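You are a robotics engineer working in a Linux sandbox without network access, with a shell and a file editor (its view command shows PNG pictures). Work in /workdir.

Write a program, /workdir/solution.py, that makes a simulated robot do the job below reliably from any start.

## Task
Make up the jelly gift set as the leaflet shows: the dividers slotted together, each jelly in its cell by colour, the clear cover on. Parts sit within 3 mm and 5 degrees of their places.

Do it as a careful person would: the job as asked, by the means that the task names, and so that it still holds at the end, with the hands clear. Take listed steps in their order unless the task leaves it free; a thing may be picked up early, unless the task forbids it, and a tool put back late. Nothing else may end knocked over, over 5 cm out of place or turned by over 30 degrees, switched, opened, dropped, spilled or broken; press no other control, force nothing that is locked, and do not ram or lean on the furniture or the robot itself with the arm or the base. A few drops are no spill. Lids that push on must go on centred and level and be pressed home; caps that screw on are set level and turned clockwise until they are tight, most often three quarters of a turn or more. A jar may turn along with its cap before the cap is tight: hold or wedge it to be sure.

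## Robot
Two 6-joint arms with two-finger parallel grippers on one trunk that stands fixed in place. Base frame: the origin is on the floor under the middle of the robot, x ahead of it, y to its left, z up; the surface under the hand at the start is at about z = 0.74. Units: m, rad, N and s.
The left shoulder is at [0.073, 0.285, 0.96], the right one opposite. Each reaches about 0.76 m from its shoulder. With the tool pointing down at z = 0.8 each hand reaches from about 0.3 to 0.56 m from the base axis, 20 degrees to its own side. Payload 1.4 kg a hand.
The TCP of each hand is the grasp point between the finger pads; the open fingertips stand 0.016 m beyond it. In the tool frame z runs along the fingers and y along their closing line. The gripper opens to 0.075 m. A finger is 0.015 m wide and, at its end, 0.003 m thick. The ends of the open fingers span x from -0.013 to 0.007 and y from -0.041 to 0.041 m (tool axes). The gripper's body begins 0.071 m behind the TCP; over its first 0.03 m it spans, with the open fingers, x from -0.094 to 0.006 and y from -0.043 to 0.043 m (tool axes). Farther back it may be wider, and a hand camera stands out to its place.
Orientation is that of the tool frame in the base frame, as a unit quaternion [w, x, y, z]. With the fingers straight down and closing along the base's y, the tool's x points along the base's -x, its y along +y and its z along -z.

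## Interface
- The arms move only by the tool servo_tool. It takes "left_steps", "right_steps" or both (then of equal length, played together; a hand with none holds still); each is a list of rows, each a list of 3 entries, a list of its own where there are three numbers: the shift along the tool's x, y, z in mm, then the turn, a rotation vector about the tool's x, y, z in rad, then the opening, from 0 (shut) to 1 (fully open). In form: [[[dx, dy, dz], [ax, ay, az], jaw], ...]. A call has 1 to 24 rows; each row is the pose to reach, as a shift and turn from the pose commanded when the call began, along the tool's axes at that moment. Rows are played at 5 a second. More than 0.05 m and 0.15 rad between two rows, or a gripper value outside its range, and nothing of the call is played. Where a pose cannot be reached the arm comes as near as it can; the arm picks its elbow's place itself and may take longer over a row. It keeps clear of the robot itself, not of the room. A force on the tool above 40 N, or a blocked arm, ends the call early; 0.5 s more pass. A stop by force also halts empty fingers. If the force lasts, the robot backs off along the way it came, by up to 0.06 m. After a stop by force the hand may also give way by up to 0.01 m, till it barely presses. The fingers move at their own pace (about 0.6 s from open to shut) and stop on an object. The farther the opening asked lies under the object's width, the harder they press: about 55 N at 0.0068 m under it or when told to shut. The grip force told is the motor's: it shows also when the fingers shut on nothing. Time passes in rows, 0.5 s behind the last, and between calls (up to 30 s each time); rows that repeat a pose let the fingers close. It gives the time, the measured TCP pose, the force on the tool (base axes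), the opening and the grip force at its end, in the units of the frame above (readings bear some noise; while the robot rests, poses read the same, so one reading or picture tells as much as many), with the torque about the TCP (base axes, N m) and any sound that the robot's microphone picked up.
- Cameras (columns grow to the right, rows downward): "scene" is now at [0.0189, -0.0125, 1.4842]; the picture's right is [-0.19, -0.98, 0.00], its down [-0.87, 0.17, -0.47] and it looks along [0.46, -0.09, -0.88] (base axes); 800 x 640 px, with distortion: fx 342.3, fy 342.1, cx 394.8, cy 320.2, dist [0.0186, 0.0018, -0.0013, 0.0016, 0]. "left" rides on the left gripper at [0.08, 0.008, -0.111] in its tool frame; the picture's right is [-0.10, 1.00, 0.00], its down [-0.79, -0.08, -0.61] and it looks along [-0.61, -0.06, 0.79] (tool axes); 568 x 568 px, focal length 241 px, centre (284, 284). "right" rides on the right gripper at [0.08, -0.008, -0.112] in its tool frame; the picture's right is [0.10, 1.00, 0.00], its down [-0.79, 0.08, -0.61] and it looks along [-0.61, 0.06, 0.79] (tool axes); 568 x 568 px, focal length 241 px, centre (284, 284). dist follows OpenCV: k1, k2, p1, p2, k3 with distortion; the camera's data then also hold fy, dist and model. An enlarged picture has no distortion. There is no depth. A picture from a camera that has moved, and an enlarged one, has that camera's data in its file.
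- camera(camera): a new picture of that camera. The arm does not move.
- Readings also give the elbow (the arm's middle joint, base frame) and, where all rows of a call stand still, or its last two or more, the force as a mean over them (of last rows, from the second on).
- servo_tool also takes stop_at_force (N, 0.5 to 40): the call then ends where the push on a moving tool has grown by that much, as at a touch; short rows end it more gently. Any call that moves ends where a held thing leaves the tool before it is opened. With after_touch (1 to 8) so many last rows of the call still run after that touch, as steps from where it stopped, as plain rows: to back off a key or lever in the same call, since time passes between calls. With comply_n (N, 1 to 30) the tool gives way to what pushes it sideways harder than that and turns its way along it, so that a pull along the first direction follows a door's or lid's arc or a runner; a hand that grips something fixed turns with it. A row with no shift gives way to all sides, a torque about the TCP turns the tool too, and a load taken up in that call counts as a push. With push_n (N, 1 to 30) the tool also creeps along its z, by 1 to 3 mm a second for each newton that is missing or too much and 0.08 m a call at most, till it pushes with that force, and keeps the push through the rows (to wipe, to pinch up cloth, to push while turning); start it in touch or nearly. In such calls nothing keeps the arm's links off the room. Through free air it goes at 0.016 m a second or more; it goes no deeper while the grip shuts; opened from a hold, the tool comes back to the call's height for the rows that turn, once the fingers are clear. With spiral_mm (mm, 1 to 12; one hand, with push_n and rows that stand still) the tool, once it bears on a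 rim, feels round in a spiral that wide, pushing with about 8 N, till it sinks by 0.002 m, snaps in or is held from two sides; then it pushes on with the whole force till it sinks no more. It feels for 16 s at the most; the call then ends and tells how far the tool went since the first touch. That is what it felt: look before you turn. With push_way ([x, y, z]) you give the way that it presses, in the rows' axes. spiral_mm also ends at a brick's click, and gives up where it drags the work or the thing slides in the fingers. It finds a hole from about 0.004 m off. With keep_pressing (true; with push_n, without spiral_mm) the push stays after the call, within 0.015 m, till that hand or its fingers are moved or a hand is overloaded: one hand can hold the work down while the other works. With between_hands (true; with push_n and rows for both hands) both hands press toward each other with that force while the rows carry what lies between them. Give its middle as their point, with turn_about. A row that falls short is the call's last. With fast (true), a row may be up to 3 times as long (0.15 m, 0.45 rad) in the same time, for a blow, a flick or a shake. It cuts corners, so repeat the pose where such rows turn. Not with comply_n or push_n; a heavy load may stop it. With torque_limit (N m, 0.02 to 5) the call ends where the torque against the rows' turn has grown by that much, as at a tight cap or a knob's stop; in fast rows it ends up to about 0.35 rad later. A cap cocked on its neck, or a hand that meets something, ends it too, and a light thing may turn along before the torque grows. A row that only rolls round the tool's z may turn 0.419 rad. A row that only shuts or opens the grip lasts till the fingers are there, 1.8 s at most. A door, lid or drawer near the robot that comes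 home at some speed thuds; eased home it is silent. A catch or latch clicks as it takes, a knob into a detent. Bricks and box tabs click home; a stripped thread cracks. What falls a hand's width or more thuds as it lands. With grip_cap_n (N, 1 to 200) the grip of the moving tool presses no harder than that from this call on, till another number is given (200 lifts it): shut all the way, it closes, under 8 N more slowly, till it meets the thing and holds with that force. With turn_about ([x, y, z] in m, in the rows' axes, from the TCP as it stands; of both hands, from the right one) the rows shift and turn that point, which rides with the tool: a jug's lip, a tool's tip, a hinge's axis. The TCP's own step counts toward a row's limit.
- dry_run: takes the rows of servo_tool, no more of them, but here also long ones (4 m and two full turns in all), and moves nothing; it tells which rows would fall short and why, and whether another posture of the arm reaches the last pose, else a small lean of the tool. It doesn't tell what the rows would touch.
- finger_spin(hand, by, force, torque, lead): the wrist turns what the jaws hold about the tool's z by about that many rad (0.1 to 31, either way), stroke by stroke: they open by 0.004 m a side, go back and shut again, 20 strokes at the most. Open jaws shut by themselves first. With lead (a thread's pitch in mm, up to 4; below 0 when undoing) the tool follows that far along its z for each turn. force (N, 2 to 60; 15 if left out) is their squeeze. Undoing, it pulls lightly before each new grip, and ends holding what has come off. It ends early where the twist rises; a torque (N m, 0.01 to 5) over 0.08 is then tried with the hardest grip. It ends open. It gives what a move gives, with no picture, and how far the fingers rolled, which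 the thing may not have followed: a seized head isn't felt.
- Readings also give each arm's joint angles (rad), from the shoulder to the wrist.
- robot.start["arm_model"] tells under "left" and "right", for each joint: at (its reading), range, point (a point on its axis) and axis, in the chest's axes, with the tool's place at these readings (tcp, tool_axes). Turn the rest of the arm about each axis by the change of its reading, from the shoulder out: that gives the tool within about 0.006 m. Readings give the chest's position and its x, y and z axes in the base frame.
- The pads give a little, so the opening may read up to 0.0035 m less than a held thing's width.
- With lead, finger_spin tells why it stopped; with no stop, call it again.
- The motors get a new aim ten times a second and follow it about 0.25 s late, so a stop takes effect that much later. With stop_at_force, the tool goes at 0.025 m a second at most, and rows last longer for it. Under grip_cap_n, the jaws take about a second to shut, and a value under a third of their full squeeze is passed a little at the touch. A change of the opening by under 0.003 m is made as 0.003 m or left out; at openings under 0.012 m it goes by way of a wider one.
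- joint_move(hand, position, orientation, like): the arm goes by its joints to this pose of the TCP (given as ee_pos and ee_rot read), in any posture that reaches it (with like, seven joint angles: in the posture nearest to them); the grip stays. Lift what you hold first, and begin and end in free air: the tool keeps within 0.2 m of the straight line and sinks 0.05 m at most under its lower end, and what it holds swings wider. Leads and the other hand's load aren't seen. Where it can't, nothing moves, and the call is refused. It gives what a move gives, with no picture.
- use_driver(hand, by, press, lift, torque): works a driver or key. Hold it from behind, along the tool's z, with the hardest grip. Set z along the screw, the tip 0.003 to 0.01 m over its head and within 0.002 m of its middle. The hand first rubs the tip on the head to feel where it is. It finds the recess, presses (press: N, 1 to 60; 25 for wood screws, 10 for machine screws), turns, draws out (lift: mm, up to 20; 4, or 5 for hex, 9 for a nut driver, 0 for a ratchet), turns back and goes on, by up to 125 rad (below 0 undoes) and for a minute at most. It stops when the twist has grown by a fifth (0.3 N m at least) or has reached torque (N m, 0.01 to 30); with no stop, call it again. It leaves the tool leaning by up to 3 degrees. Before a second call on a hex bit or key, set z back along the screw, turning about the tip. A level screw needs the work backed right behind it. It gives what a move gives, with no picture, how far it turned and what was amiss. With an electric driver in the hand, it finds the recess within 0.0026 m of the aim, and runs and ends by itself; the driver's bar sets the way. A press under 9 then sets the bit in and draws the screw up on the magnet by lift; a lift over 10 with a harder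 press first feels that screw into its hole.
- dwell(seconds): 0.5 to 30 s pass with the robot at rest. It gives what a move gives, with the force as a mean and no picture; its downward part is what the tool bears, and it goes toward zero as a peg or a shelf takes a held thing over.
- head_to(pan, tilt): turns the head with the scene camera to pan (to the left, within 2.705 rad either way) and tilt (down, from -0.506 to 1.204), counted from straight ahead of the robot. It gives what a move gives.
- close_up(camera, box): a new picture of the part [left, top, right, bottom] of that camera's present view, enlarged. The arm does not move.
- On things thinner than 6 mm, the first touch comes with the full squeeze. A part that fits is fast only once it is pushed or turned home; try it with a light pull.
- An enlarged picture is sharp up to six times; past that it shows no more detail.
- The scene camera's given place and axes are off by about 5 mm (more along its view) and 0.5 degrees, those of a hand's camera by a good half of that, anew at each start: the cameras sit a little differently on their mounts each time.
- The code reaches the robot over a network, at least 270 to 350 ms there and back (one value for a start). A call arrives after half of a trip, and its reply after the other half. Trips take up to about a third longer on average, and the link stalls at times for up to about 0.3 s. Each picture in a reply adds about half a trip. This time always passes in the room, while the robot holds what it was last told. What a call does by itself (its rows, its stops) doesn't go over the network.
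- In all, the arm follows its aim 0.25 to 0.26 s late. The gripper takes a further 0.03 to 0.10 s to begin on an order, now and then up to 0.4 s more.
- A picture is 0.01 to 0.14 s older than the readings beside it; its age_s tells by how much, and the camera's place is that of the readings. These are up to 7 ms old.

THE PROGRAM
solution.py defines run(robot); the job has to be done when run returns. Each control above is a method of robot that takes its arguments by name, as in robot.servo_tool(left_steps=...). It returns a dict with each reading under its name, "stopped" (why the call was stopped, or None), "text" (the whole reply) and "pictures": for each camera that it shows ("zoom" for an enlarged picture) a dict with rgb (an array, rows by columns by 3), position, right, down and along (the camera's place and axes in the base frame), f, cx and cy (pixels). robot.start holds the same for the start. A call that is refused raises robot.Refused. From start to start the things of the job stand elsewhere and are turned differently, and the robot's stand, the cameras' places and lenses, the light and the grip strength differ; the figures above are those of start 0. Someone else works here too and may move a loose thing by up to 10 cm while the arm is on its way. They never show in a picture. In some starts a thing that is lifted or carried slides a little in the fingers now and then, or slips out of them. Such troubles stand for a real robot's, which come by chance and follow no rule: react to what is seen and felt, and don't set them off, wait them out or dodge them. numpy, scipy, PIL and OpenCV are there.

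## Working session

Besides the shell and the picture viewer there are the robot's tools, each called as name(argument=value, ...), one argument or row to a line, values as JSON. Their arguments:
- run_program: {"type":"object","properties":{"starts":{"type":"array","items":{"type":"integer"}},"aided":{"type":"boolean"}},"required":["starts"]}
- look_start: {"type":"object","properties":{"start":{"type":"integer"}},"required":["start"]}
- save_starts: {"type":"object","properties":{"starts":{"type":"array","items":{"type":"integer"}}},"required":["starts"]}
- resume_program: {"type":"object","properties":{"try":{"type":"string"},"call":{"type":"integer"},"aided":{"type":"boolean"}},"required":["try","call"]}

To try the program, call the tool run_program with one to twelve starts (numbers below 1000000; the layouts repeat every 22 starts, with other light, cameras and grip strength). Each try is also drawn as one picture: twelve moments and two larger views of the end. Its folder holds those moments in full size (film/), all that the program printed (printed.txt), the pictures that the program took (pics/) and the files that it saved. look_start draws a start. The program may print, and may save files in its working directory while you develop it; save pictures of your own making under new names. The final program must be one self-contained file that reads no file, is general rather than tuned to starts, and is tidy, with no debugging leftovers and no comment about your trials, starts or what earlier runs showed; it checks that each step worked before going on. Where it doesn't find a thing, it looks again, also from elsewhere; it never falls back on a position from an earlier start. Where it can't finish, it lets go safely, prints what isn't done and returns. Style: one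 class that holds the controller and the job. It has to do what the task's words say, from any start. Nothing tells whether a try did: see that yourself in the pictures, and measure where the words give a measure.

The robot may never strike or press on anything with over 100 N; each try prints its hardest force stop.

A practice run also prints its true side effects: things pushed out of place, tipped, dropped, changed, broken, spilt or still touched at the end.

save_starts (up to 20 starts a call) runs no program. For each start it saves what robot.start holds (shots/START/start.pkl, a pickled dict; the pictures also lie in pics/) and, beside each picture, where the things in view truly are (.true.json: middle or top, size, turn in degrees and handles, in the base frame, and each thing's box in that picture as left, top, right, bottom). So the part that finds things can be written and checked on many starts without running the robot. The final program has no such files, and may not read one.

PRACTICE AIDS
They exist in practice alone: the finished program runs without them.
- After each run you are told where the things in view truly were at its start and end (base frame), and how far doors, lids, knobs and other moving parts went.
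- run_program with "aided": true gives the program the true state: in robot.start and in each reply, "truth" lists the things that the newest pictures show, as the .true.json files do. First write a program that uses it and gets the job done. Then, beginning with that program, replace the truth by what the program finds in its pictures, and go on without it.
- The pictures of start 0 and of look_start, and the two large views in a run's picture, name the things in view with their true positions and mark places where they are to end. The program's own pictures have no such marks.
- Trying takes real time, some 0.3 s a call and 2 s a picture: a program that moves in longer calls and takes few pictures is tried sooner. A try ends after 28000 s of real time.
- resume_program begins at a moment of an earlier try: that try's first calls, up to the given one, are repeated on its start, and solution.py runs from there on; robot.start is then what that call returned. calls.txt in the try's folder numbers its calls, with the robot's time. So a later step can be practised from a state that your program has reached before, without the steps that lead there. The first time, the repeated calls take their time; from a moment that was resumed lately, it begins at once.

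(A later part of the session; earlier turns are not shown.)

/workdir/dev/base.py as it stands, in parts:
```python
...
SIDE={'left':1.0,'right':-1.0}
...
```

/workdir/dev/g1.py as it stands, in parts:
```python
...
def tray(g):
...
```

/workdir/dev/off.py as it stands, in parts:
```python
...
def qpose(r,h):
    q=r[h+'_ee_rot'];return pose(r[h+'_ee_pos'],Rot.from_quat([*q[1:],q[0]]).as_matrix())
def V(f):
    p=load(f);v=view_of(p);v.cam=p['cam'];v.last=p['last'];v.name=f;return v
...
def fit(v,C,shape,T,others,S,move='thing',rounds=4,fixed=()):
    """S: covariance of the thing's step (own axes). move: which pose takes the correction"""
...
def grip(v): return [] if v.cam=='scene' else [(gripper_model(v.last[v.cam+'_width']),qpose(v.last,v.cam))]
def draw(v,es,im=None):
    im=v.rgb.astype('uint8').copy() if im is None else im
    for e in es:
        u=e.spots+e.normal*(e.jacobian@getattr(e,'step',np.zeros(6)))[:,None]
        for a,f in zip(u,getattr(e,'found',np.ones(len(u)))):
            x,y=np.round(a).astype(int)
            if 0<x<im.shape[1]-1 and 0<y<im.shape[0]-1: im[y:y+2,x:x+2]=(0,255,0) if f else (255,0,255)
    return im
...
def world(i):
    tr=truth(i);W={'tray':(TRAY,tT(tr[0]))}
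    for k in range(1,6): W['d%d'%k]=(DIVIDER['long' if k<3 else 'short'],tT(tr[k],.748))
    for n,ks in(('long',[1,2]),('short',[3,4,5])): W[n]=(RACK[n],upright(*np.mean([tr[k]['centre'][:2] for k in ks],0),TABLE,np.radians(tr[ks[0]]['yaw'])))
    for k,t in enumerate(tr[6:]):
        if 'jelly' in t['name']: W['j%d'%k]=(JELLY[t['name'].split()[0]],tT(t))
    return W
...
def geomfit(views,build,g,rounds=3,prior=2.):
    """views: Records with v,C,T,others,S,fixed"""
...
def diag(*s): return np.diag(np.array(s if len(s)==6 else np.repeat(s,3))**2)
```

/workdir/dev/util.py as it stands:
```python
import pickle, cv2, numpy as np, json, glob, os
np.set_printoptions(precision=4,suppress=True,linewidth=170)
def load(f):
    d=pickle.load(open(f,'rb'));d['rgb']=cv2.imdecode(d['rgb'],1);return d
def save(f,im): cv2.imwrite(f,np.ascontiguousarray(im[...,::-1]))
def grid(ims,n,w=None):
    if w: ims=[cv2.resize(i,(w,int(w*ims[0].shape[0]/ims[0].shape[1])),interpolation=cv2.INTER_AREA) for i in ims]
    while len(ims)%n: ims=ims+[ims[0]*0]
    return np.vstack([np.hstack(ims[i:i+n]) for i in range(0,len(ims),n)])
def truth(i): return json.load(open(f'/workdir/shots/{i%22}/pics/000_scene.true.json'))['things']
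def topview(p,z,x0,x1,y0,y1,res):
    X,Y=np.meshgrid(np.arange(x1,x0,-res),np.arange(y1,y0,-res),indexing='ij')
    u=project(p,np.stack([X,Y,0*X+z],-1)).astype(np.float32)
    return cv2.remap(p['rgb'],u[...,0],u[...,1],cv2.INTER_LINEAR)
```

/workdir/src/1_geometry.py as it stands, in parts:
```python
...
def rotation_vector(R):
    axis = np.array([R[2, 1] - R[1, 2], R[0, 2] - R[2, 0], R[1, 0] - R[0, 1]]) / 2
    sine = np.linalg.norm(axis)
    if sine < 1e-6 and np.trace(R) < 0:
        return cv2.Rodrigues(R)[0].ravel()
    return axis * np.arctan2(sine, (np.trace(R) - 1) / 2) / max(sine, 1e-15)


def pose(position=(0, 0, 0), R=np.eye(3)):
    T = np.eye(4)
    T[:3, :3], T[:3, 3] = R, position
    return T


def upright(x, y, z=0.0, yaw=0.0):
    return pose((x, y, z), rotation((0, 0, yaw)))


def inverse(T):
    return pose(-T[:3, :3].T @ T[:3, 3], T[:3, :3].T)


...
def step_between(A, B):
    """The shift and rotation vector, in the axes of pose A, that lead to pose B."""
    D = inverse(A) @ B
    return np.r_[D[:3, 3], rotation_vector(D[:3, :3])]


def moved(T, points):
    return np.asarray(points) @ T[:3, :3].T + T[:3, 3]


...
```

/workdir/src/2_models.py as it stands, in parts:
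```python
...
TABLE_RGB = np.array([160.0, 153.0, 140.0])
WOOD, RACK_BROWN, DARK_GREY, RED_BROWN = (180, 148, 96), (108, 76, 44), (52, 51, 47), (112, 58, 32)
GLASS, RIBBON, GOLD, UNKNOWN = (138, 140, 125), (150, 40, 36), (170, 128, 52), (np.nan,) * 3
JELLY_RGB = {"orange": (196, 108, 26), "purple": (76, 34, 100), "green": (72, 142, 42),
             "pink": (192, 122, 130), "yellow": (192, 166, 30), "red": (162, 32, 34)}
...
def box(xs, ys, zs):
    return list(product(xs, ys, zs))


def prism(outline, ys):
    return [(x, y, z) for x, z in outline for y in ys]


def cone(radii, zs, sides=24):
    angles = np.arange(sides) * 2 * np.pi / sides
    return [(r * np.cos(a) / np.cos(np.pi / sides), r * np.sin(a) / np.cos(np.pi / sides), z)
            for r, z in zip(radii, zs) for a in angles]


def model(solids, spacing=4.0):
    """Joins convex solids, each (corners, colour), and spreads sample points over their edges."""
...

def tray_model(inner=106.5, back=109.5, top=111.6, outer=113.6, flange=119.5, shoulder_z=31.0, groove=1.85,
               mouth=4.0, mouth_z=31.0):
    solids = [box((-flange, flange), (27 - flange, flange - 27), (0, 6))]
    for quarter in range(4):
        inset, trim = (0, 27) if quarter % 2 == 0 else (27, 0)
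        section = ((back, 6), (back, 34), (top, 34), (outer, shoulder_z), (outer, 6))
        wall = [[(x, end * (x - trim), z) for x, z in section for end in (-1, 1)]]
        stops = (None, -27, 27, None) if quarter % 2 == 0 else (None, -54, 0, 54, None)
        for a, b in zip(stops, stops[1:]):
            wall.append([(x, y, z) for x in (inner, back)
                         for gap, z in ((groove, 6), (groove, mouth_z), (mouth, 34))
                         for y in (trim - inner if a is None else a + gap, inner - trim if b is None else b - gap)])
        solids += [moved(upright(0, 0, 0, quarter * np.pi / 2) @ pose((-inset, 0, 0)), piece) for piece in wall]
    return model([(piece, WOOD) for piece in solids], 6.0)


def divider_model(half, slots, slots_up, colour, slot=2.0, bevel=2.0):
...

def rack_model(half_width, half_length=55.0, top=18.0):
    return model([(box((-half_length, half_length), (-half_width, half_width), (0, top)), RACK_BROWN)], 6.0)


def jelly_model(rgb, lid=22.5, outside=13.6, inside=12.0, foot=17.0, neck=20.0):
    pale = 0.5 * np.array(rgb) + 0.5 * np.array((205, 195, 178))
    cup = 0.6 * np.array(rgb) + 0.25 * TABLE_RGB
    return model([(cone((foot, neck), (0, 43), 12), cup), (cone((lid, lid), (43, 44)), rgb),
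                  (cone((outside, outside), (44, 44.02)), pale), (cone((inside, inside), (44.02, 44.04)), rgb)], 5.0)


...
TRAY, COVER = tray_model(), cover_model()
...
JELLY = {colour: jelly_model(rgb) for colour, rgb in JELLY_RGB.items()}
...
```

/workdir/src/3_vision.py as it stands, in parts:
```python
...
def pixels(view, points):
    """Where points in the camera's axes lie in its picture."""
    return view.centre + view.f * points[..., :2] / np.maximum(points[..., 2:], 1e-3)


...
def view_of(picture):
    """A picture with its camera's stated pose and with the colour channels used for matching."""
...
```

```bash
cd /workdir && sed -i 's/groove=1.85,/groove=2.0,/; s/mouth=4.0, mouth_z=31.0/mouth=3.7, mouth_z=32.0/' src/2_models.py && cat > dev/m3.py <<'EOF'
exec(open('dev/off.py').read())
cams=pickle.load(open('dev/traycams.pkl','rb'))
def views(name,keys,S,step=1):
    out=[]
    for i in range(0,22,step):
        W=world(i);v=V(f'sv/{i}/{name}.pk');C=cams[f'sv/{i}/tray.pk']
        for k in W:
            if keys(k,W[k][0]):
                o=[w for kk,w in W.items() if kk!=k];r=fit(v,C,W[k][0],W[k][1],o,diag(.004,.004,.002,.005,.005,.02))
                if r: out.append(Record(v=v,C=C,T=r.T,others=o,S=S,fixed=[],q=r.q,e=r.e));W[k]=(W[k][0],r.T)
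    print(name,np.round([w.q for w in out][:30],2))
    return out
L=views('long',lambda k,s:k in('d1','d2'),diag(.002,.01))
geomfit(L,lambda **g:divider_model(g['half'],(-54,0,54),True,DARK_GREY,g['slot'],g['bevel']),dict(half=109.,slot=2.,bevel=2.))
S=views('short',lambda k,s:k in('d3','d4','d5'),diag(.002,.01))
geomfit(S,lambda **g:divider_model(g['half'],(-27,27),False,RED_BROWN,g['slot'],g['bevel']),dict(half=82.,slot=2.,bevel=2.))
ims=[draw(L[0].v,[w.r.e for w in L[:2]]),draw(S[0].v,[w.r.e for w in S[:3]])]
for n,hw in(('long',34.),('short',52.)):
    R=views(n,lambda k,s:k==n,diag(.004,.004,.0005,.002,.002,.01))
    geomfit(R,rack_model,dict(half_width=hw,half_length=55.,top=18.),4);ims.append(draw(R[0].v,[R[0].r.e]))
save('v/a.png',grid(ims,2))
EOF
rm -f v/a.png; time python3 dev/m3.py
```

```text
long [0.87 0.93 0.93 0.92 0.91 0.92 0.95 0.91 0.92 0.91 0.92 0.96 0.89 0.91 0.9  0.94 0.93 0.95 0.84 0.85 0.93 0.96 0.9  0.93 0.87 0.9  0.91 0.95 0.88 0.89]
{'half': 108.99, 'slot': 2.02, 'bevel': 2.05} rms 0.09 q 0.91 44
{'half': 108.99, 'slot': 2.02, 'bevel': 2.05} rms 0.09 q 0.91 44
{'half': 108.98, 'slot': 2.02, 'bevel': 2.05} rms 0.09 q 0.91 44
sd [0.04 0.02 0.06]
short [0.62 0.82 0.9  0.51 0.7  0.91 0.63 0.84 0.9  0.75 0.89 0.91 0.43 0.83 0.91 0.46 0.75 0.91 0.69 0.9  0.92 0.85 0.87 0.92 0.81 0.87 0.92 0.47 0.71 0.71]
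{'half': 81.97, 'slot': 1.95, 'bevel': 1.97} rms 0.14 q 0.76 66
{'half': 81.95, 'slot': 1.9, 'bevel': 1.97} rms 0.14 q 0.76 66
{'half': 81.94, 'slot': 1.87, 'bevel': 1.97} rms 0.14 q 0.76 66
sd [0.04 0.18 0.05]
long [0.57 0.64 0.59 0.68 0.64 0.63 0.57 0.62 0.59 0.65 0.52 0.62 0.64 0.57 0.6  0.61 0.59 0.59 0.59 0.51 0.52 0.62]
{'half_width': 34.0, 'half_length': 55.18, 'top': 16.74} rms 0.24 q 0.59 22
{'half_width': 34.1, 'half_length': 55.37, 'top': 14.78} rms 0.4 q 0.6 22
{'half_width': 34.1, 'half_length': 55.51, 'top': 14.68} rms 0.14 q 0.83 22
{'half_width': 34.1, 'half_length': 55.58, 'top': 14.68} rms 0.14 q 0.83 22
sd [0.02 0.48 0.08]
short [0.53 0.53 0.55 0.53 0.51 0.53 0.51 0.55 0.53 0.47 0.55 0.58 0.52 0.6  0.53 0.54 0.55 0.53 0.54 0.51 0.48 0.55]
{'half_width': 52.08, 'half_length': 55.12, 'top': 16.45} rms 0.2 q 0.53 22
{'half_width': 52.19, 'half_length': 55.52, 'top': 15.0} rms 0.34 q 0.57 21
{'half_width': 52.21, 'half_length': 55.92, 'top': 14.83} rms 0.16 q 0.75 22
{'half_width': 52.21, 'half_length': 56.16, 'top': 14.82} rms 0.16 q 0.73 22
sd [0.02 0.18 0.07]
real	0m17.700s
user	0m17.253s
sys	0m0.616s
```

View /workdir/v/a.png

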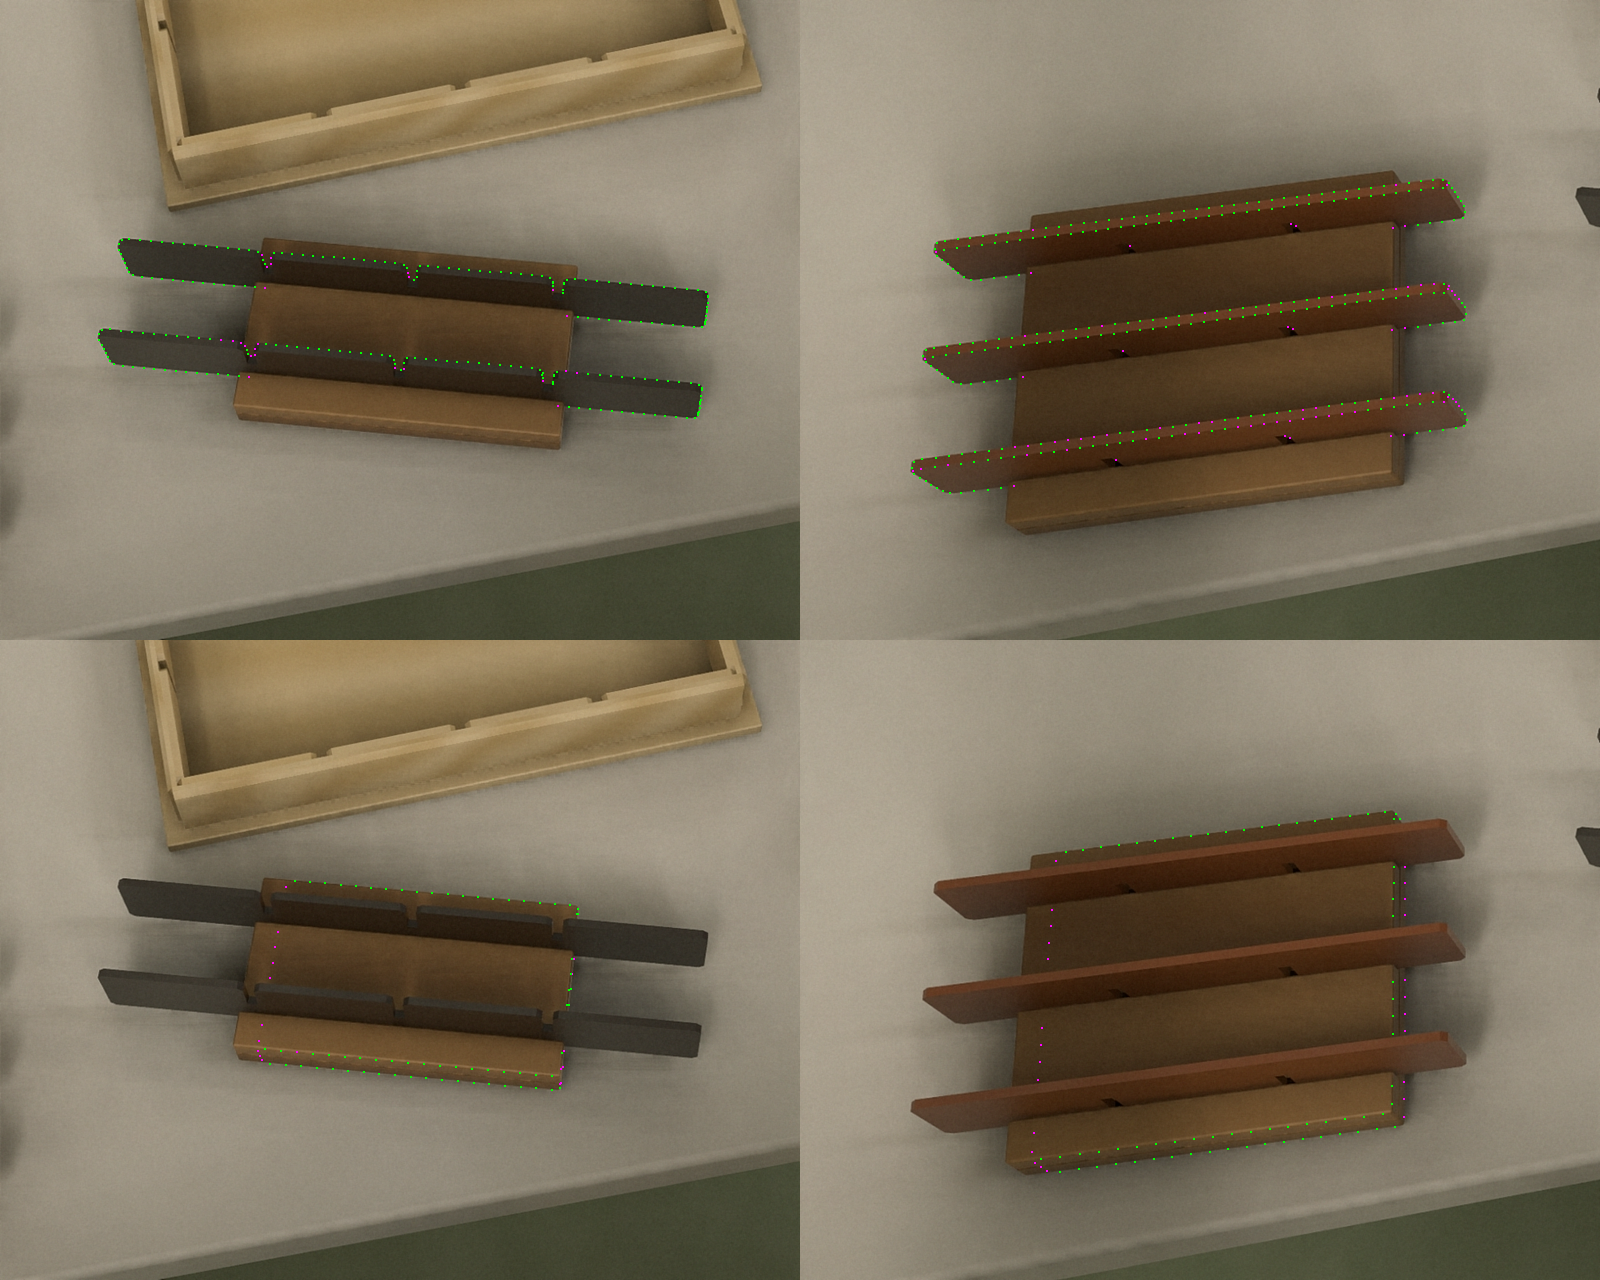

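```bash
cd /workdir && sed -i 's/half_length=55.0, top=18.0/half_length=60.0, top=15.5/' src/2_models.py && cat > dev/m4.py <<'EOF'
exec(open('dev/m3.py').read().split("L=views")[0])
ims=[]
for n,hw in(('long',34.),('short',52.)):
    R=views(n,lambda k,s:k==n,diag(.004,.004,.0005,.002,.002,.01),2)
    geomfit(R,rack_model,dict(half_width=hw,half_length=60.,top=15.5),2)
# scene camera from everything known, then the cover
def scenecam(i):
    W=world(i);C=cams[f'sv/{i}/tray.pk'];v=V(f'sv/{i}/r.pk');return C
cv=[]
for i in range(22):
    W=world(i);C=cams[f'sv/{i}/tray.pk'];v=V(f'sv/{i}/l.pk')
    X,Y=np.meshgrid(np.arange(.4,.8,.002),np.arange(.02,.46,.002),indexing='ij');u=pixels(v,moved(inverse(C),np.stack([X,Y,0*X+.792],-1))).astype('float32')
    im=cv2.remap(v.rgb,u,None,1);red=((im[...,0]>2.6*im[...,1])&(im[...,0]>80)).astype('float32');yel=((im[...,1]>1.8*im[...,2])&(im[...,0]<1.6*im[...,1])).astype('float32');best=(0,)
    for a in np.radians(np.arange(0,180,3)):
        A,B=np.meshgrid(np.arange(-.1,.101,.002),np.arange(-.1,.101,.002),indexing='ij');x=A*np.cos(a)+B*np.sin(a);y=-A*np.sin(a)+B*np.cos(a)
        K=(abs(y)<.09)*((abs(x)<.007)-.7*((abs(x)>.01)&(abs(x)<.02)));K2=((abs(x)<.023)&(abs(y)<.01))*1.
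        s=cv2.filter2D(red,-1,K.astype('float32'),borderType=0)+cv2.filter2D(yel,-1,K2.astype('float32'),borderType=0)
        if s.max()>best[0]: k=s.argmax();best=(s.max(),X.flat[k],Y.flat[k],a)
    T=upright(best[1],best[2],TABLE,best[3]);o=list(W.values())
    r=fit(v,C,COVER,T,o,diag(.008,.008,.0005,.002,.002,.05))
    v2=V(f'sv/{i}/cover.pk');r2=fit(v2,C,COVER,r.T,o,diag(.002,.002,.0005,.002,.002,.01))
    cv.append(Record(v=v2,C=C,T=r2.T,others=o,S=diag(.004,.004,.0003,.002,.002,.01),fixed=[],q=r2.q))
print(np.round([w.q for w in cv],2))
g=geomfit(cv,cover_model,dict(x=117.0, y=90.0, z=52.0, band=7.0, wing=23.0, foot=18.0, thick=7.0, high=20.0, waist=16.0),8)
pickle.dump([w.T for w in cv],open('dev/covers.pkl','wb'))
save('v/a.png',grid([draw(w.v,[w.r.e]) for w in (cv[0],cv[1],cv[3],cv[6])],2))
EOF
rm -f v/a.png; time python3 dev/m4.py
```

```text
long [0.91 0.89 0.95 0.91 0.9  0.87 0.94 0.92 0.89 0.87 0.81]
{'half_width': 34.02, 'half_length': 60.08, 'top': 14.94} rms 0.24 q 0.89 11
{'half_width': 34.02, 'half_length': 60.1, 'top': 14.9} rms 0.15 q 0.89 11
sd [0.03 0.05 0.12]
short [0.89 0.87 0.99 0.9  0.87 0.84 0.87 0.85 0.86 0.88 0.89]
{'half_width': 52.04, 'half_length': 60.02, 'top': 15.17} rms 0.18 q 0.88 11
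{'half_width': 52.04, 'half_length': 60.02, 'top': 15.14} rms 0.16 q 0.88 11
sd [0.03 0.03 0.1 ]
[0.73 0.74 0.82 0.81 0.75 0.78 0.87 0.85 0.88 0.78 0.85 0.89 0.79 0.85 0.74 0.85 0.83 0.77 0.91 0.83 0.74 0.01]
{'x': 117.23, 'y': 90.06, 'z': 51.67, 'band': 7.02, 'wing': 23.31, 'foot': 17.87, 'thick': 6.66, 'high': 19.1, 'waist': 15.5} rms 0.37 q 0.79 21
{'x': 117.31, 'y': 90.09, 'z': 51.57, 'band': 7.02, 'wing': 23.43, 'foot': 17.78, 'thick': 6.62, 'high': 19.04, 'waist': 15.6} rms 0.33 q 0.83 21
{'x': 117.34, 'y': 90.09, 'z': 51.55, 'band': 7.02, 'wing': 23.51, 'foot': 17.73, 'thick': 6.6, 'high': 19.0, 'waist': 15.68} rms 0.32 q 0.83 21
{'x': 117.35, 'y': 90.09, 'z': 51.55, 'band': 7.02, 'wing': 23.55, 'foot': 17.7, 'thick': 6.58, 'high': 18.96, 'waist': 15.73} rms 0.32 q 0.83 21
{'x': 117.36, 'y': 90.08, 'z': 51.56, 'band': 7.02, 'wing': 23.58, 'foot': 17.68, 'thick': 6.57, 'high': 18.95, 'waist': 15.77} rms 0.32 q 0.82 21
{'x': 117.36, 'y': 90.07, 'z': 51.57, 'band': 7.02, 'wing': 23.59, 'foot': 17.67, 'thick': 6.56, 'high': 18.95, 'waist': 15.8} rms 0.32 q 0.82 21
{'x': 117.36, 'y': 90.06, 'z': 51.57, 'band': 7.02, 'wing': 23.6, 'foot': 17.67, 'thick': 6.55, 'high': 18.94, 'waist': 15.82} rms 0.32 q 0.83 21
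{'x': 117.37, 'y': 90.05, 'z': 51.58, 'band': 7.02, 'wing': 23.6, 'foot': 17.67, 'thick': 6.54, 'high': 18.94, 'waist': 15.83} rms 0.32 q 0.83 21
sd [0.02 0.03 0.05 0.01 0.07 0.08 0.05 0.13 0.15]
real	0m19.607s
user	0m19.479s
sys	0m0.308s
```

View /workdir/v/a.png

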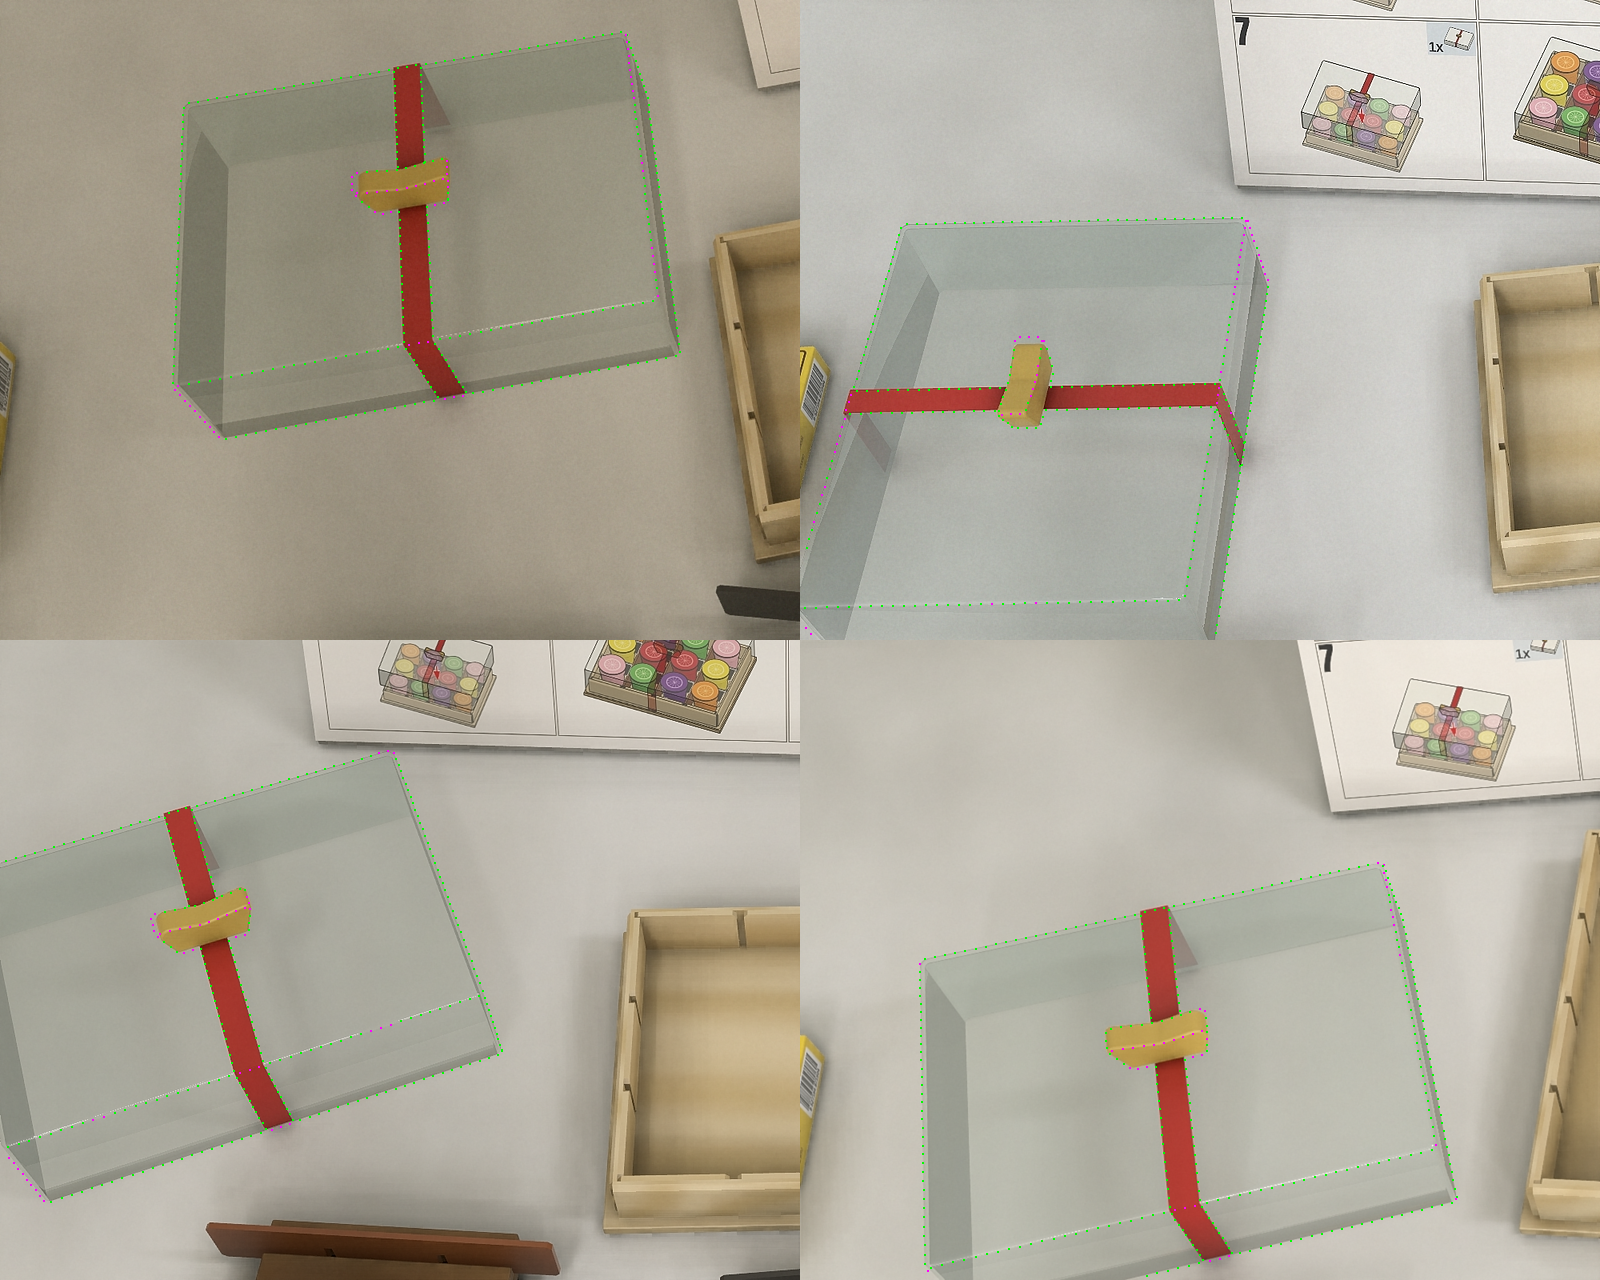

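```bash
cd /workdir && sed -i 's/top=15.5/top=15.0/; s/x=117.0, y=90.0, z=52.0, band=7.0, wing=23.0, foot=18.0, thick=7.0, high=20.0, waist=16.0/x=117.3, y=90.2, z=51.6, band=7.0, wing=23.2, foot=17.7, thick=6.7, high=19.0, waist=16.0/' src/2_models.py && cat > dev/m5.py <<'EOF'
exec(open('dev/m3.py').read().split("L=views")[0])
ims=[]
J=[]
for i in range(0,22,2):
    W=world(i)
    for n in ('R0z','r'):
        v=V(f'sv/{i}/{n}.pk');C=cams[f'sv/{i}/tray.pk'] if n=='r' else v.stated@inverse(V(f'sv/{i}/R1.pk').stated)@cams[f'sv/{i}/R1.pk']
        for k in W:
            if k[0]!='j': continue
            col=[c for c in JELLY if JELLY[c] is W[k][0]][0]
            r=fit(v,C,W[k][0],W[k][1],[w for kk,w in W.items() if kk!=k],diag(.005,.005,.003,.01,.01,.001),fixed=grip(v))
            if r and r.q>.4 and len(r.e.spots)>60: J.append(Record(n=n,col=col,v=v,C=C,T=r.T,others=[w for kk,w in W.items() if kk!=k],S=diag(.002,.002,.002 if n!='r' else .0005,.005,.005,.001),fixed=grip(v),q=r.q))
for col in JELLY:
  for n in('R0z','r'):
    L=[w for w in J if w.col==col and w.n==n];print(col,n,end=' ')
    if L:
        import io,contextlib
        b=io.StringIO()
        with contextlib.redirect_stdout(b): geomfit(L,lambda **g:jelly_model(JELLY_RGB[col],**g),dict(outside=13.6,inside=12.0,foot=17.,neck=20.),3)
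        print(b.getvalue().split('\n')[2])
for i in(0,2,6):
    L=[w for w in J if w.v.name==f'sv/{i}/R0z.pk'];ims.append(draw(L[0].v,[w.r.e for w in L]))
def tips(xp=6.,xm=-5.5,t0=3.,t1=5.,x0=-21.,x1=-55.,w=75.):
    tip=np.array([(xp,0,16),(xp,t0,16),(xm,0,16),(xm,t0,16),(xp,0,2),(xp,t1,2),(xm+(x1-xm)*14/51,0,2),(xm+(x1-xm)*14/51,t1,2)])+(0,w/2,0)
    blade=np.array(prism([(xp,2),(xm+(x1-xm)*14/51,2),(x1,-35),(xp,-35)],(0,1)))+(0,w/2,0)
    rest=np.array(box((-15,8),(1,8),(3,3))+box((-70,8),(1,30),(-60,-60)))+(0,w/2,0)
    return model([(p*(1,s,1),c) for s in(1,-1) for p,c in((tip,DARK_GREY),(blade,DARK_GREY),(rest,UNKNOWN))]+[(box((-96,12),(-52,52),(-190,-58)),UNKNOWN)],1.5)
F=[]
for i in range(22):
    for n in('fl','R0z','L2z'):
        v=V(f'sv/{i}/{n}.pk');T=qpose(v.last,v.cam);r=fit(v,v.stated,tips(),T,[],diag(.003,.005))
        F.append(Record(v=v,C=v.stated,T=r.T,T0=T,others=[],S=diag(.001,.0005),fixed=[]))
geomfit(F,tips,dict(xm=-5.5,t0=3.,t1=5.,x1=-55.),5)
D=np.array([step_between(w.T0,w.T) for w in F]).reshape(22,3,6)*1e3
print(D.mean(0),D.std(0),(D[:,0]-D[:,2]).std(0),np.round([w.r.q for w in F],2),sep='\n')
ims+=[draw(w.v,[w.r.e]) for w in(F[0],F[10],F[14])]
save('v/a.png',grid(ims,3))
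EOF
rm -f v/a.png; time python3 dev/m5.py
```

```text
orange R0z orange r {'outside': 13.87, 'inside': 11.57, 'foot': 14.86, 'neck': 20.33} rms 0.21 q 0.89 11
purple R0z purple r {'outside': 13.74, 'inside': 11.71, 'foot': 14.21, 'neck': 20.65} rms 0.22 q 0.85 12
green R0z {'outside': 13.69, 'inside': 11.74, 'foot': 16.09, 'neck': 19.59} rms 0.22 q 0.75 4
green r {'outside': 13.94, 'inside': 11.55, 'foot': 15.18, 'neck': 20.21} rms 0.26 q 0.85 22
pink R0z {'outside': 13.57, 'inside': 11.72, 'foot': 16.43, 'neck': 19.42} rms 0.15 q 0.9 3
pink r {'outside': 13.85, 'inside': 11.52, 'foot': 17.4, 'neck': 18.47} rms 0.24 q 0.83 22
yellow R0z {'outside': 13.81, 'inside': 11.74, 'foot': 16.09, 'neck': 19.49} rms 0.26 q 0.86 12
yellow r {'outside': 14.3, 'inside': 11.17, 'foot': 15.42, 'neck': 20.05} rms 0.26 q 0.92 21
red R0z {'outside': 13.68, 'inside': 11.76, 'foot': 15.69, 'neck': 20.55} rms 0.24 q 0.81 7
red r {'outside': 13.95, 'inside': 11.5, 'foot': 15.05, 'neck': 20.44} rms 0.25 q 0.87 22
{'xm': -5.02, 't0': 2.88, 't1': 5.29, 'x1': -52.15} rms 0.39 q 0.56 66
{'xm': -5.04, 't0': 2.9, 't1': 5.34, 'x1': -49.57} rms 0.33 q 0.59 66
{'xm': -5.28, 't0': 2.91, 't1': 5.36, 'x1': -47.49} rms 0.36 q 0.61 66
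{'xm': -5.6, 't0': 2.92, 't1': 5.37, 'x1': -45.84} rms 0.4 q 0.65 66
{'xm': -5.84, 't0': 2.93, 't1': 5.38, 'x1': -44.77} rms 0.42 q 0.69 66
sd [0.05 0.02 0.03 0.09]
[[-0.0646  0.369  -0.976  -0.6353 -4.3217  1.0045]
 [-0.9748 -0.7135 -0.2552  0.6539 -4.9061 -0.6611]
 [ 0.1784  0.392  -1.2275  0.1904 -4.3707 -0.0876]]
[[2.4163 1.3198 2.5093 1.3186 0.8539 2.0956]
 [1.929  1.9514 2.426  1.3784 0.6702 2.0841]
 [2.5601 1.2663 2.4421 1.8679 1.5034 2.7481]]
[0.7081 0.5148 0.5491 1.5376 1.4652 1.9535]
[0.61 0.77 0.66 0.6  0.78 0.75 0.71 0.71 0.76 0.74 0.61 0.75 0.62 0.83 0.76 0.54 0.72 0.75 0.66 0.73 0.81 0.66 0.78 0.8  0.55 0.75 0.69 0.63 0.79 0.71 0.54 0.8  0.58
 0.56 0.75 0.68 0.51 0.75 0.76 0.7  0.61 0.78 0.52 0.82 0.65 0.52 0.57 0.8  0.62 0.75 0.61 0.55 0.73 0.68 0.71 0.81 0.74 0.51 0.8  0.57 0.62 0.79 0.72 0.62 0.71 0.75]
real	0m17.311s
user	0m17.103s
sys	0m0.388s
```

View /workdir/v/a.png

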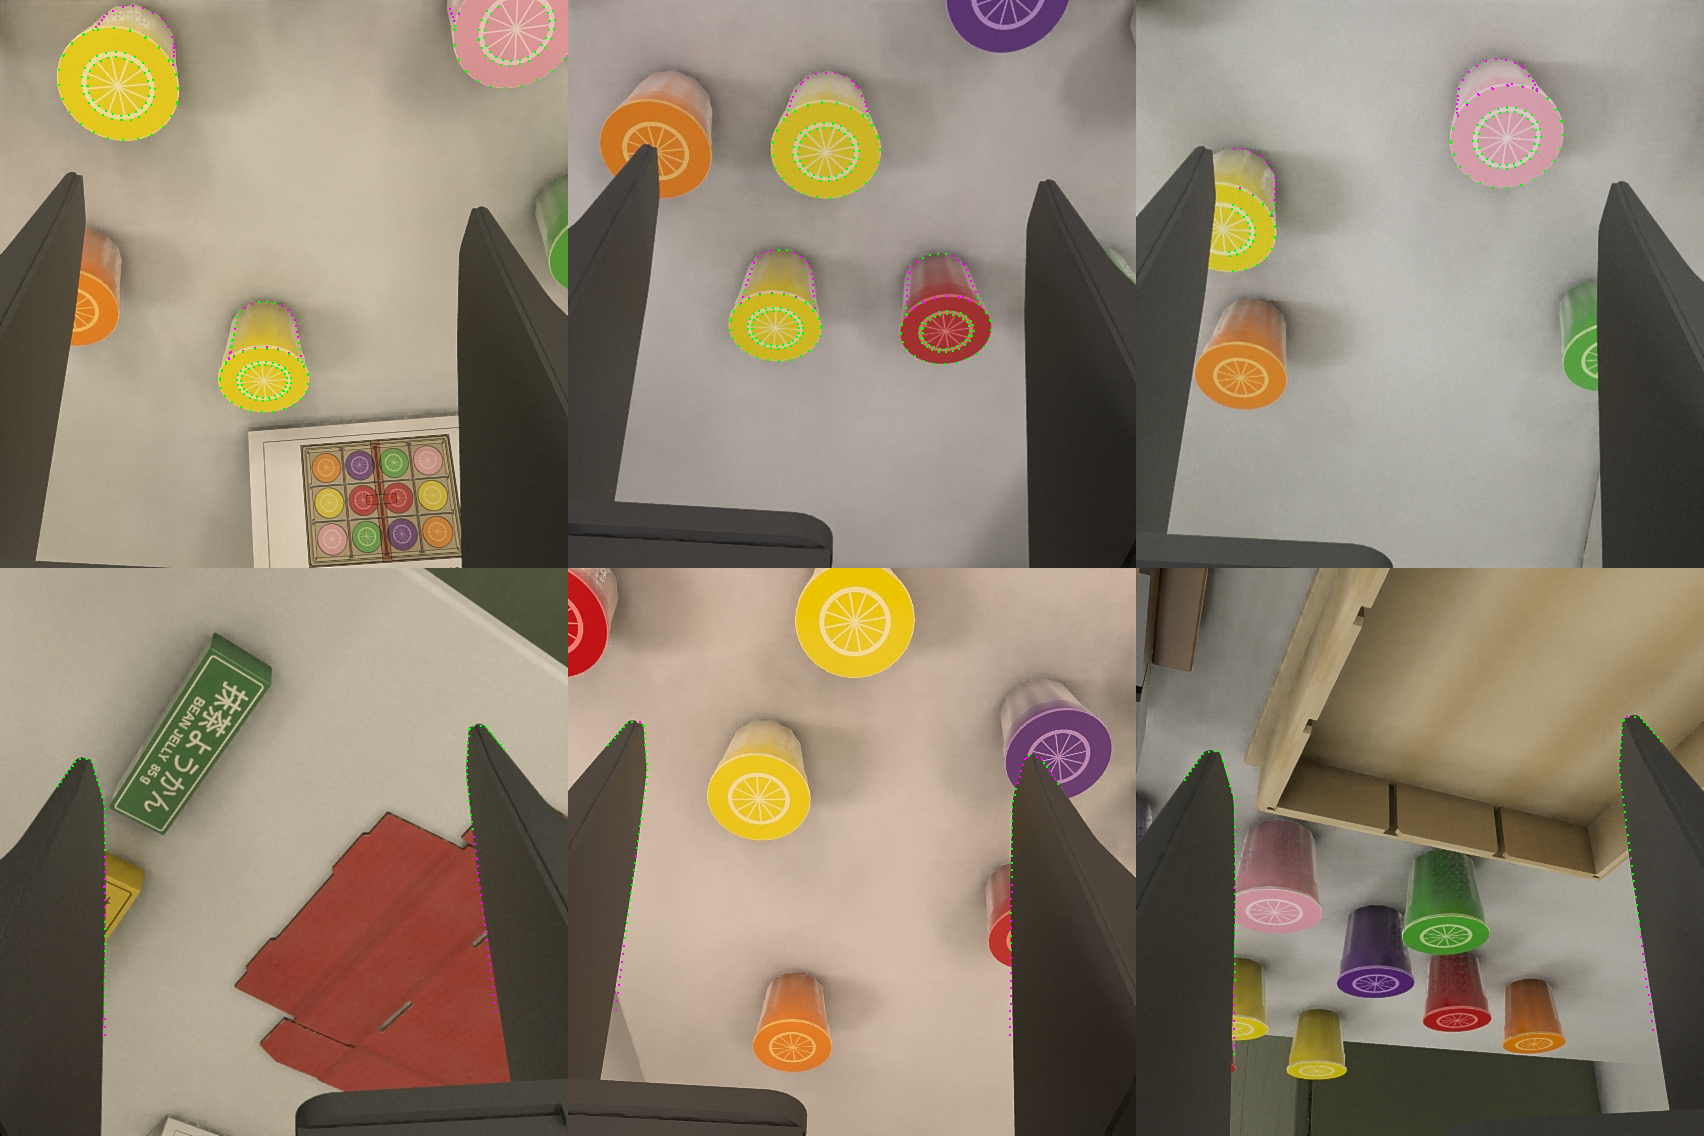

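```bash
cd /workdir && python3 - <<'EOF'
s=open('src/2_models.py').read()
s=s.replace("lid=22.5, outside=13.6, inside=12.0, foot=17.0, neck=20.0","lid=22.5, outside=13.75, inside=11.75")
s=s.replace("    cup = 0.6 * np.array(rgb) + 0.25 * TABLE_RGB\n","").replace("(cone((foot, neck), (0, 43), 12), cup)","(cone((16, 20), (0, 43), 12), UNKNOWN)")
open('src/2_models.py','w').write(s)
EOF
cat > dev/m6.py <<'EOF'
exec(open('dev/off.py').read())
M={}
for h,ns in(('left',('fl','L0','L1','L2')),('right',('fr','R0','R1','R2','R3'))):
    Ms=[]
    for i in range(22):
        for n in ns:
            if os.path.exists(f'sv/{i}/{n}.pk'):
                p=pickle.load(open(f'sv/{i}/{n}.pk','rb'));Ms.append(inverse(qpose(p['last'],h))@pose(p['position'],np.array([p['right'],p['down'],p['along']]).T))
    m=np.median(Ms,0);U,_,W=np.linalg.svd(m[:3,:3]);M[h]=pose(m[:3,3],U@W);print(h,m[:3,3]*1e3,rotation_vector(U@W),np.std(Ms,0)[:3,3]*1e3,m[:3,:3],p['position'],p['right'])
src=open('dev/m5.py').read();exec(src[src.index('def tips'):src.index('F=[]')])
F=[];g=dict(xm=-6.,t0=2.93,t1=5.38,x1=-43.)
for i in range(22):
    for n in('fl','R0z','L2z'):
        v=V(f'sv/{i}/{n}.pk');T=v.stated@inverse(M[v.cam]);r=fit(v,v.stated,tips(**g),T,[],diag(.003,.005))
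        F.append(Record(v=v,C=v.stated,T=r.T,T0=T,others=[],S=diag(.001,.001),fixed=[]))
for k in range(3):
    g=geomfit(F,tips,g,3,10.)
    for w in F: w.T=fit(w.v,w.C,tips(**g),w.T0,[],diag(.003,.005)).T
    D=np.array([step_between(w.T0,w.T) for w in F]).reshape(22,3,6)*1e3
    print(D.mean(0),D.std((0,1)),(D[:,0]-D[:,2]).std(0),sep='\n')
EOF
time python3 dev/m6.py
```

```text
left [  80.1325    7.9895 -111.186 ] [-0.4957 -0.548   1.6022] [0.5531 0.4255 0.3471] [[-0.0981 -0.787  -0.609 ]
 [ 0.9952 -0.0774 -0.0606]
 [ 0.0006 -0.612   0.7908]] [0.4365 0.0798 0.962 ] [0.9533 0.3002 0.0318]
right [  79.8592   -7.6585 -112.0851] [-0.5335 -0.4833  1.4152] [0.5234 0.4915 0.5538] [[ 0.0979 -0.7872 -0.609 ]
 [ 0.9952  0.0772  0.0601]
 [-0.0001 -0.6119  0.7909]] [ 0.3148 -0.145   0.9714] [-0.9998  0.0211  0.0024]
{'xm': -6.24, 't0': 2.89, 't1': 5.39, 'x1': -42.89} rms 0.42 q 0.76 66
{'xm': -6.37, 't0': 2.88, 't1': 5.38, 'x1': -42.83} rms 0.42 q 0.76 66
{'xm': -6.45, 't0': 2.86, 't1': 5.38, 'x1': -42.78} rms 0.42 q 0.76 66
sd [0.05 0.03 0.04 0.07]
[[ 0.1942  0.3682 -0.8851  1.8468  1.4594 -0.4873]
 [-1.0897 -0.9485 -0.3511 -3.0448 -0.9365  0.6349]
 [ 0.1924  0.3839 -0.8808  3.651  -0.4369 -0.5358]]
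[2.4232 1.6369 2.4593 3.2486 1.7371 1.8115]
[0.0433 0.0173 0.0812 1.4239 1.4069 0.6074]
{'xm': -6.5, 't0': 2.85, 't1': 5.37, 'x1': -42.73} rms 0.42 q 0.75 66
{'xm': -6.54, 't0': 2.84, 't1': 5.36, 'x1': -42.71} rms 0.41 q 0.75 66
{'xm': -6.56, 't0': 2.84, 't1': 5.36, 'x1': -42.69} rms 0.41 q 0.75 66
sd [0.05 0.03 0.04 0.07]
[[ 0.2226  0.3721 -0.8929  2.0145  1.5425 -0.5235]
 [-1.0642 -0.9501 -0.3583 -3.1035 -0.7119  0.6504]
 [ 0.2179  0.3862 -0.8873  3.718  -0.2381 -0.5427]]
[2.4222 1.6372 2.4583 3.3147 1.6849 1.8142]
[0.0429 0.0168 0.0856 1.4262 1.3697 0.608 ]
{'xm': -6.58, 't0': 2.83, 't1': 5.35, 'x1': -42.68} rms 0.41 q 0.75 66
{'xm': -6.59, 't0': 2.83, 't1': 5.35, 'x1': -42.67} rms 0.41 q 0.75 66
{'xm': -6.59, 't0': 2.83, 't1': 5.35, 'x1': -42.66} rms 0.41 q 0.75 66
sd [0.05 0.03 0.04 0.07]
[[ 0.2338  0.3737 -0.8932  2.0767  1.5874 -0.5418]
 [-1.0548 -0.9506 -0.3589 -3.1304 -0.5912  0.6528]
 [ 0.2287  0.3874 -0.887   3.7545 -0.13   -0.5457]]
[2.4225 1.6373 2.4571 3.3403 1.6534 1.8192]
[0.0424 0.0159 0.0886 1.3893 1.3144 0.5921]
real	0m16.666s
user	0m16.622s
sys	0m0.224s
```

```bash
cd /workdir && cat > dev/m7.py <<'EOF'
exec(open('dev/off.py').read())
cams=pickle.load(open('dev/traycams.pkl','rb'));cov=pickle.load(open('dev/covers.pkl','rb'))
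for h in SIDE:
    Ms=[]
    for i in range(22):
        s=pickle.load(open(f'shots/{i}/start.pkl','rb'));Ms.append(inverse(qpose(s,h))@view_of(s['pictures'][h]).stated)
    print(h,np.mean(Ms,0)[:3,3]*1e3,np.std(Ms,0)[:3,3]*1e3)
def samp(v,C,X): 
    u=pixels(v,moved(inverse(C),X)).astype('float32').reshape(-1,1,2);ok=((u>0)&(u<v.size-1)).all(2)[:,0];return cv2.remap(v.rgb,u,None,1)[ok,0]
def feat(c): 
    l=np.log(c+.06);return np.stack([l[...,0]-l[...,1],l[...,1]-l[...,2],l.mean(-1)],-1)
S={};Wh=[]
G=lambda xs,ys,z:np.array(box(xs,ys,[z]))/1e3
for i in range(21):
    W=world(i);C=cams[f'sv/{i}/tray.pk'];l=V(f'sv/{i}/l.pk');r=V(f'sv/{i}/r.pk')
    wh={}
    for n,v,ys in(('l',l,(-150,450)),('r',r,(-500,-50))):
        c=samp(v,C,G(np.arange(280,700,5),np.arange(*ys,5),740));wh[n]=np.median(c,0)
    Wh.append(np.r_[wh['l'],wh['r']])
    def add(k,n,T,X): S.setdefault(k,[]).append(feat(samp({'l':l,'r':r}[n],C,moved(T,X))/wh[n]))
    add('tray','l',W['tray'][1],G(range(-100,101,10),range(-70,71,10),20))
    for k in W:
        s,T=W[k]
        if k[0]=='d': add('long' if k<'d3' else 'short','l',T,np.array(box(range(-78,79,6),[0],(19,22,25)))/1e3)
        if k[0]=='j': add([c for c in JELLY if JELLY[c] is s][0],'r',T,np.array(cone([18],[44]))/1e3)
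        if k in('long','short'): add('rack','l',T,G(range(-50,51,10),(-30,0) if k=='long' else (-48,-18,18),15))
    add('ribbon','l',cov[i],G((-3,0,3),[*range(-85,-25,5),*range(25,85,5)],52));add('bow','l',cov[i],G(range(-15,16,3),(-2,2),66));add('glass','l',cov[i],G((-80,-50,50,80),(-50,0,50),52))
    add('table','r',np.eye(4),G(np.arange(280,600,20),np.arange(-450,-200,20),740))
print(np.min(Wh,0),np.max(Wh,0),np.median(Wh,0))
for k,v in S.items():
    m=np.array([np.median(a,0) for a in v if len(a)]);a=np.vstack(v);f=np.median(a,0)
    g=f[2]+(f[1]-f[0])/3;rgb=(np.exp([g+f[0],g,g-f[1]])-.06)*TABLE_RGB
    print('%-7s'%k,f.round(2),'p5',np.percentile(a,5,0).round(2),'p95',np.percentile(a,95,0).round(2),'med range',m.min(0).round(2),m.max(0).round(2),rgb.round())
EOF
python3 dev/m7.py
```

```text
left [  79.8796    7.9824 -111.2271] [0.2554 0.354  0.1706]
right [  79.8062   -7.7033 -112.1057] [0.3884 0.4299 0.186 ]
[135.8125 135.8945 120.0625 137.3633 131.5278 119.4961] [184.1602 179.0674 174.9443 193.165  182.6875 173.3833] [160.6021 155.8281 136.6572 166.1445 156.166  143.3438]
tray    [ 0.09  0.19 -0.03] p5 [ 0.07  0.13 -0.44] p95 [0.13 0.27 0.12] med range [ 0.08  0.17 -0.08] [0.1  0.21 0.01] [167. 145. 109.]
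long    [ 0.11  0.1  -1.02] p5 [-0.   -0.01 -1.32] p95 [ 0.2   0.26 -0.74] med range [ 0.05  0.04 -1.32] [ 0.15  0.16 -0.84] [55. 46. 37.]
short   [ 0.38  0.3  -0.81] p5 [ 0.27  0.15 -1.19] p95 [ 0.48  0.52 -0.55] med range [ 0.32  0.21 -1.09] [ 0.47  0.48 -0.59] [91. 57. 36.]
rack    [ 0.22  0.3  -0.71] p5 [ 0.19  0.27 -0.99] p95 [ 0.26  0.35 -0.35] med range [ 0.19  0.26 -0.93] [ 0.25  0.36 -0.47] [91. 68. 44.]
orange  [ 0.45  1.16 -0.49] p5 [ 0.41  0.84 -0.91] p95 [ 0.5   2.61 -0.33] med range [ 0.41  0.82 -0.91] [ 0.49  2.61 -0.3 ] [186. 110.  26.]
purple  [ 0.37 -0.71 -0.48] p5 [ 0.31 -0.77 -0.54] p95 [ 0.42 -0.64 -0.43] med range [ 0.31 -0.82 -0.53] [ 0.46 -0.63 -0.44] [ 91.  57. 115.]
green   [-0.67  0.86 -0.48] p5 [-0.78  0.72 -0.61] p95 [-0.59  1.09 -0.39] med range [-0.8   0.72 -0.64] [-0.58  1.1  -0.38] [ 74. 148.  53.]
pink    [ 0.26 -0.14  0.15] p5 [ 0.22 -0.19  0.09] p95 [ 0.29 -0.13  0.19] med range [ 0.21 -0.21  0.04] [ 0.31 -0.12  0.22] [201. 146. 156.]
yellow  [ 0.04  1.72 -0.34] p5 [ 0.02  1.19 -0.77] p95 [ 0.05  3.03 -0.18] med range [ 0.02  1.18 -0.75] [ 0.05  3.02 -0.17] [198. 182.  23.]
red     [ 1.11 -0.07 -0.67] p5 [ 0.92 -0.3  -1.25] p95 [ 2.04 -0.   -0.55] med range [ 0.87 -0.33 -1.28] [ 2.03 -0.   -0.49] [157.  43.  43.]
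ribbon  [ 0.95  0.06 -0.64] p5 [ 0.88  0.03 -0.72] p95 [ 1.01  0.12 -0.59] med range [ 0.88  0.05 -0.7 ] [ 0.99  0.1  -0.6 ] [152.  51.  43.]
bow     [ 0.14  0.52 -0.18] p5 [ 0.13  0.48 -0.23] p95 [ 0.15  0.56 -0.11] med range [ 0.13  0.5  -0.22] [ 0.15  0.56 -0.13] [166. 137.  71.]
glass   [-0.03 -0.02  0.06] p5 [-0.05 -0.04 -0.01] p95 [-0.02 -0.    0.12] med range [-0.04 -0.04  0.03] [-0.02 -0.01  0.1 ] [156. 154. 144.]
table   [-0.02 -0.03  0.06] p5 [-0.05 -0.17 -0.51] p95 [0.34 0.48 0.19] med range [-0.04 -0.08  0.02] [-0.01 -0.01  0.1 ] [156. 152. 143.]
```

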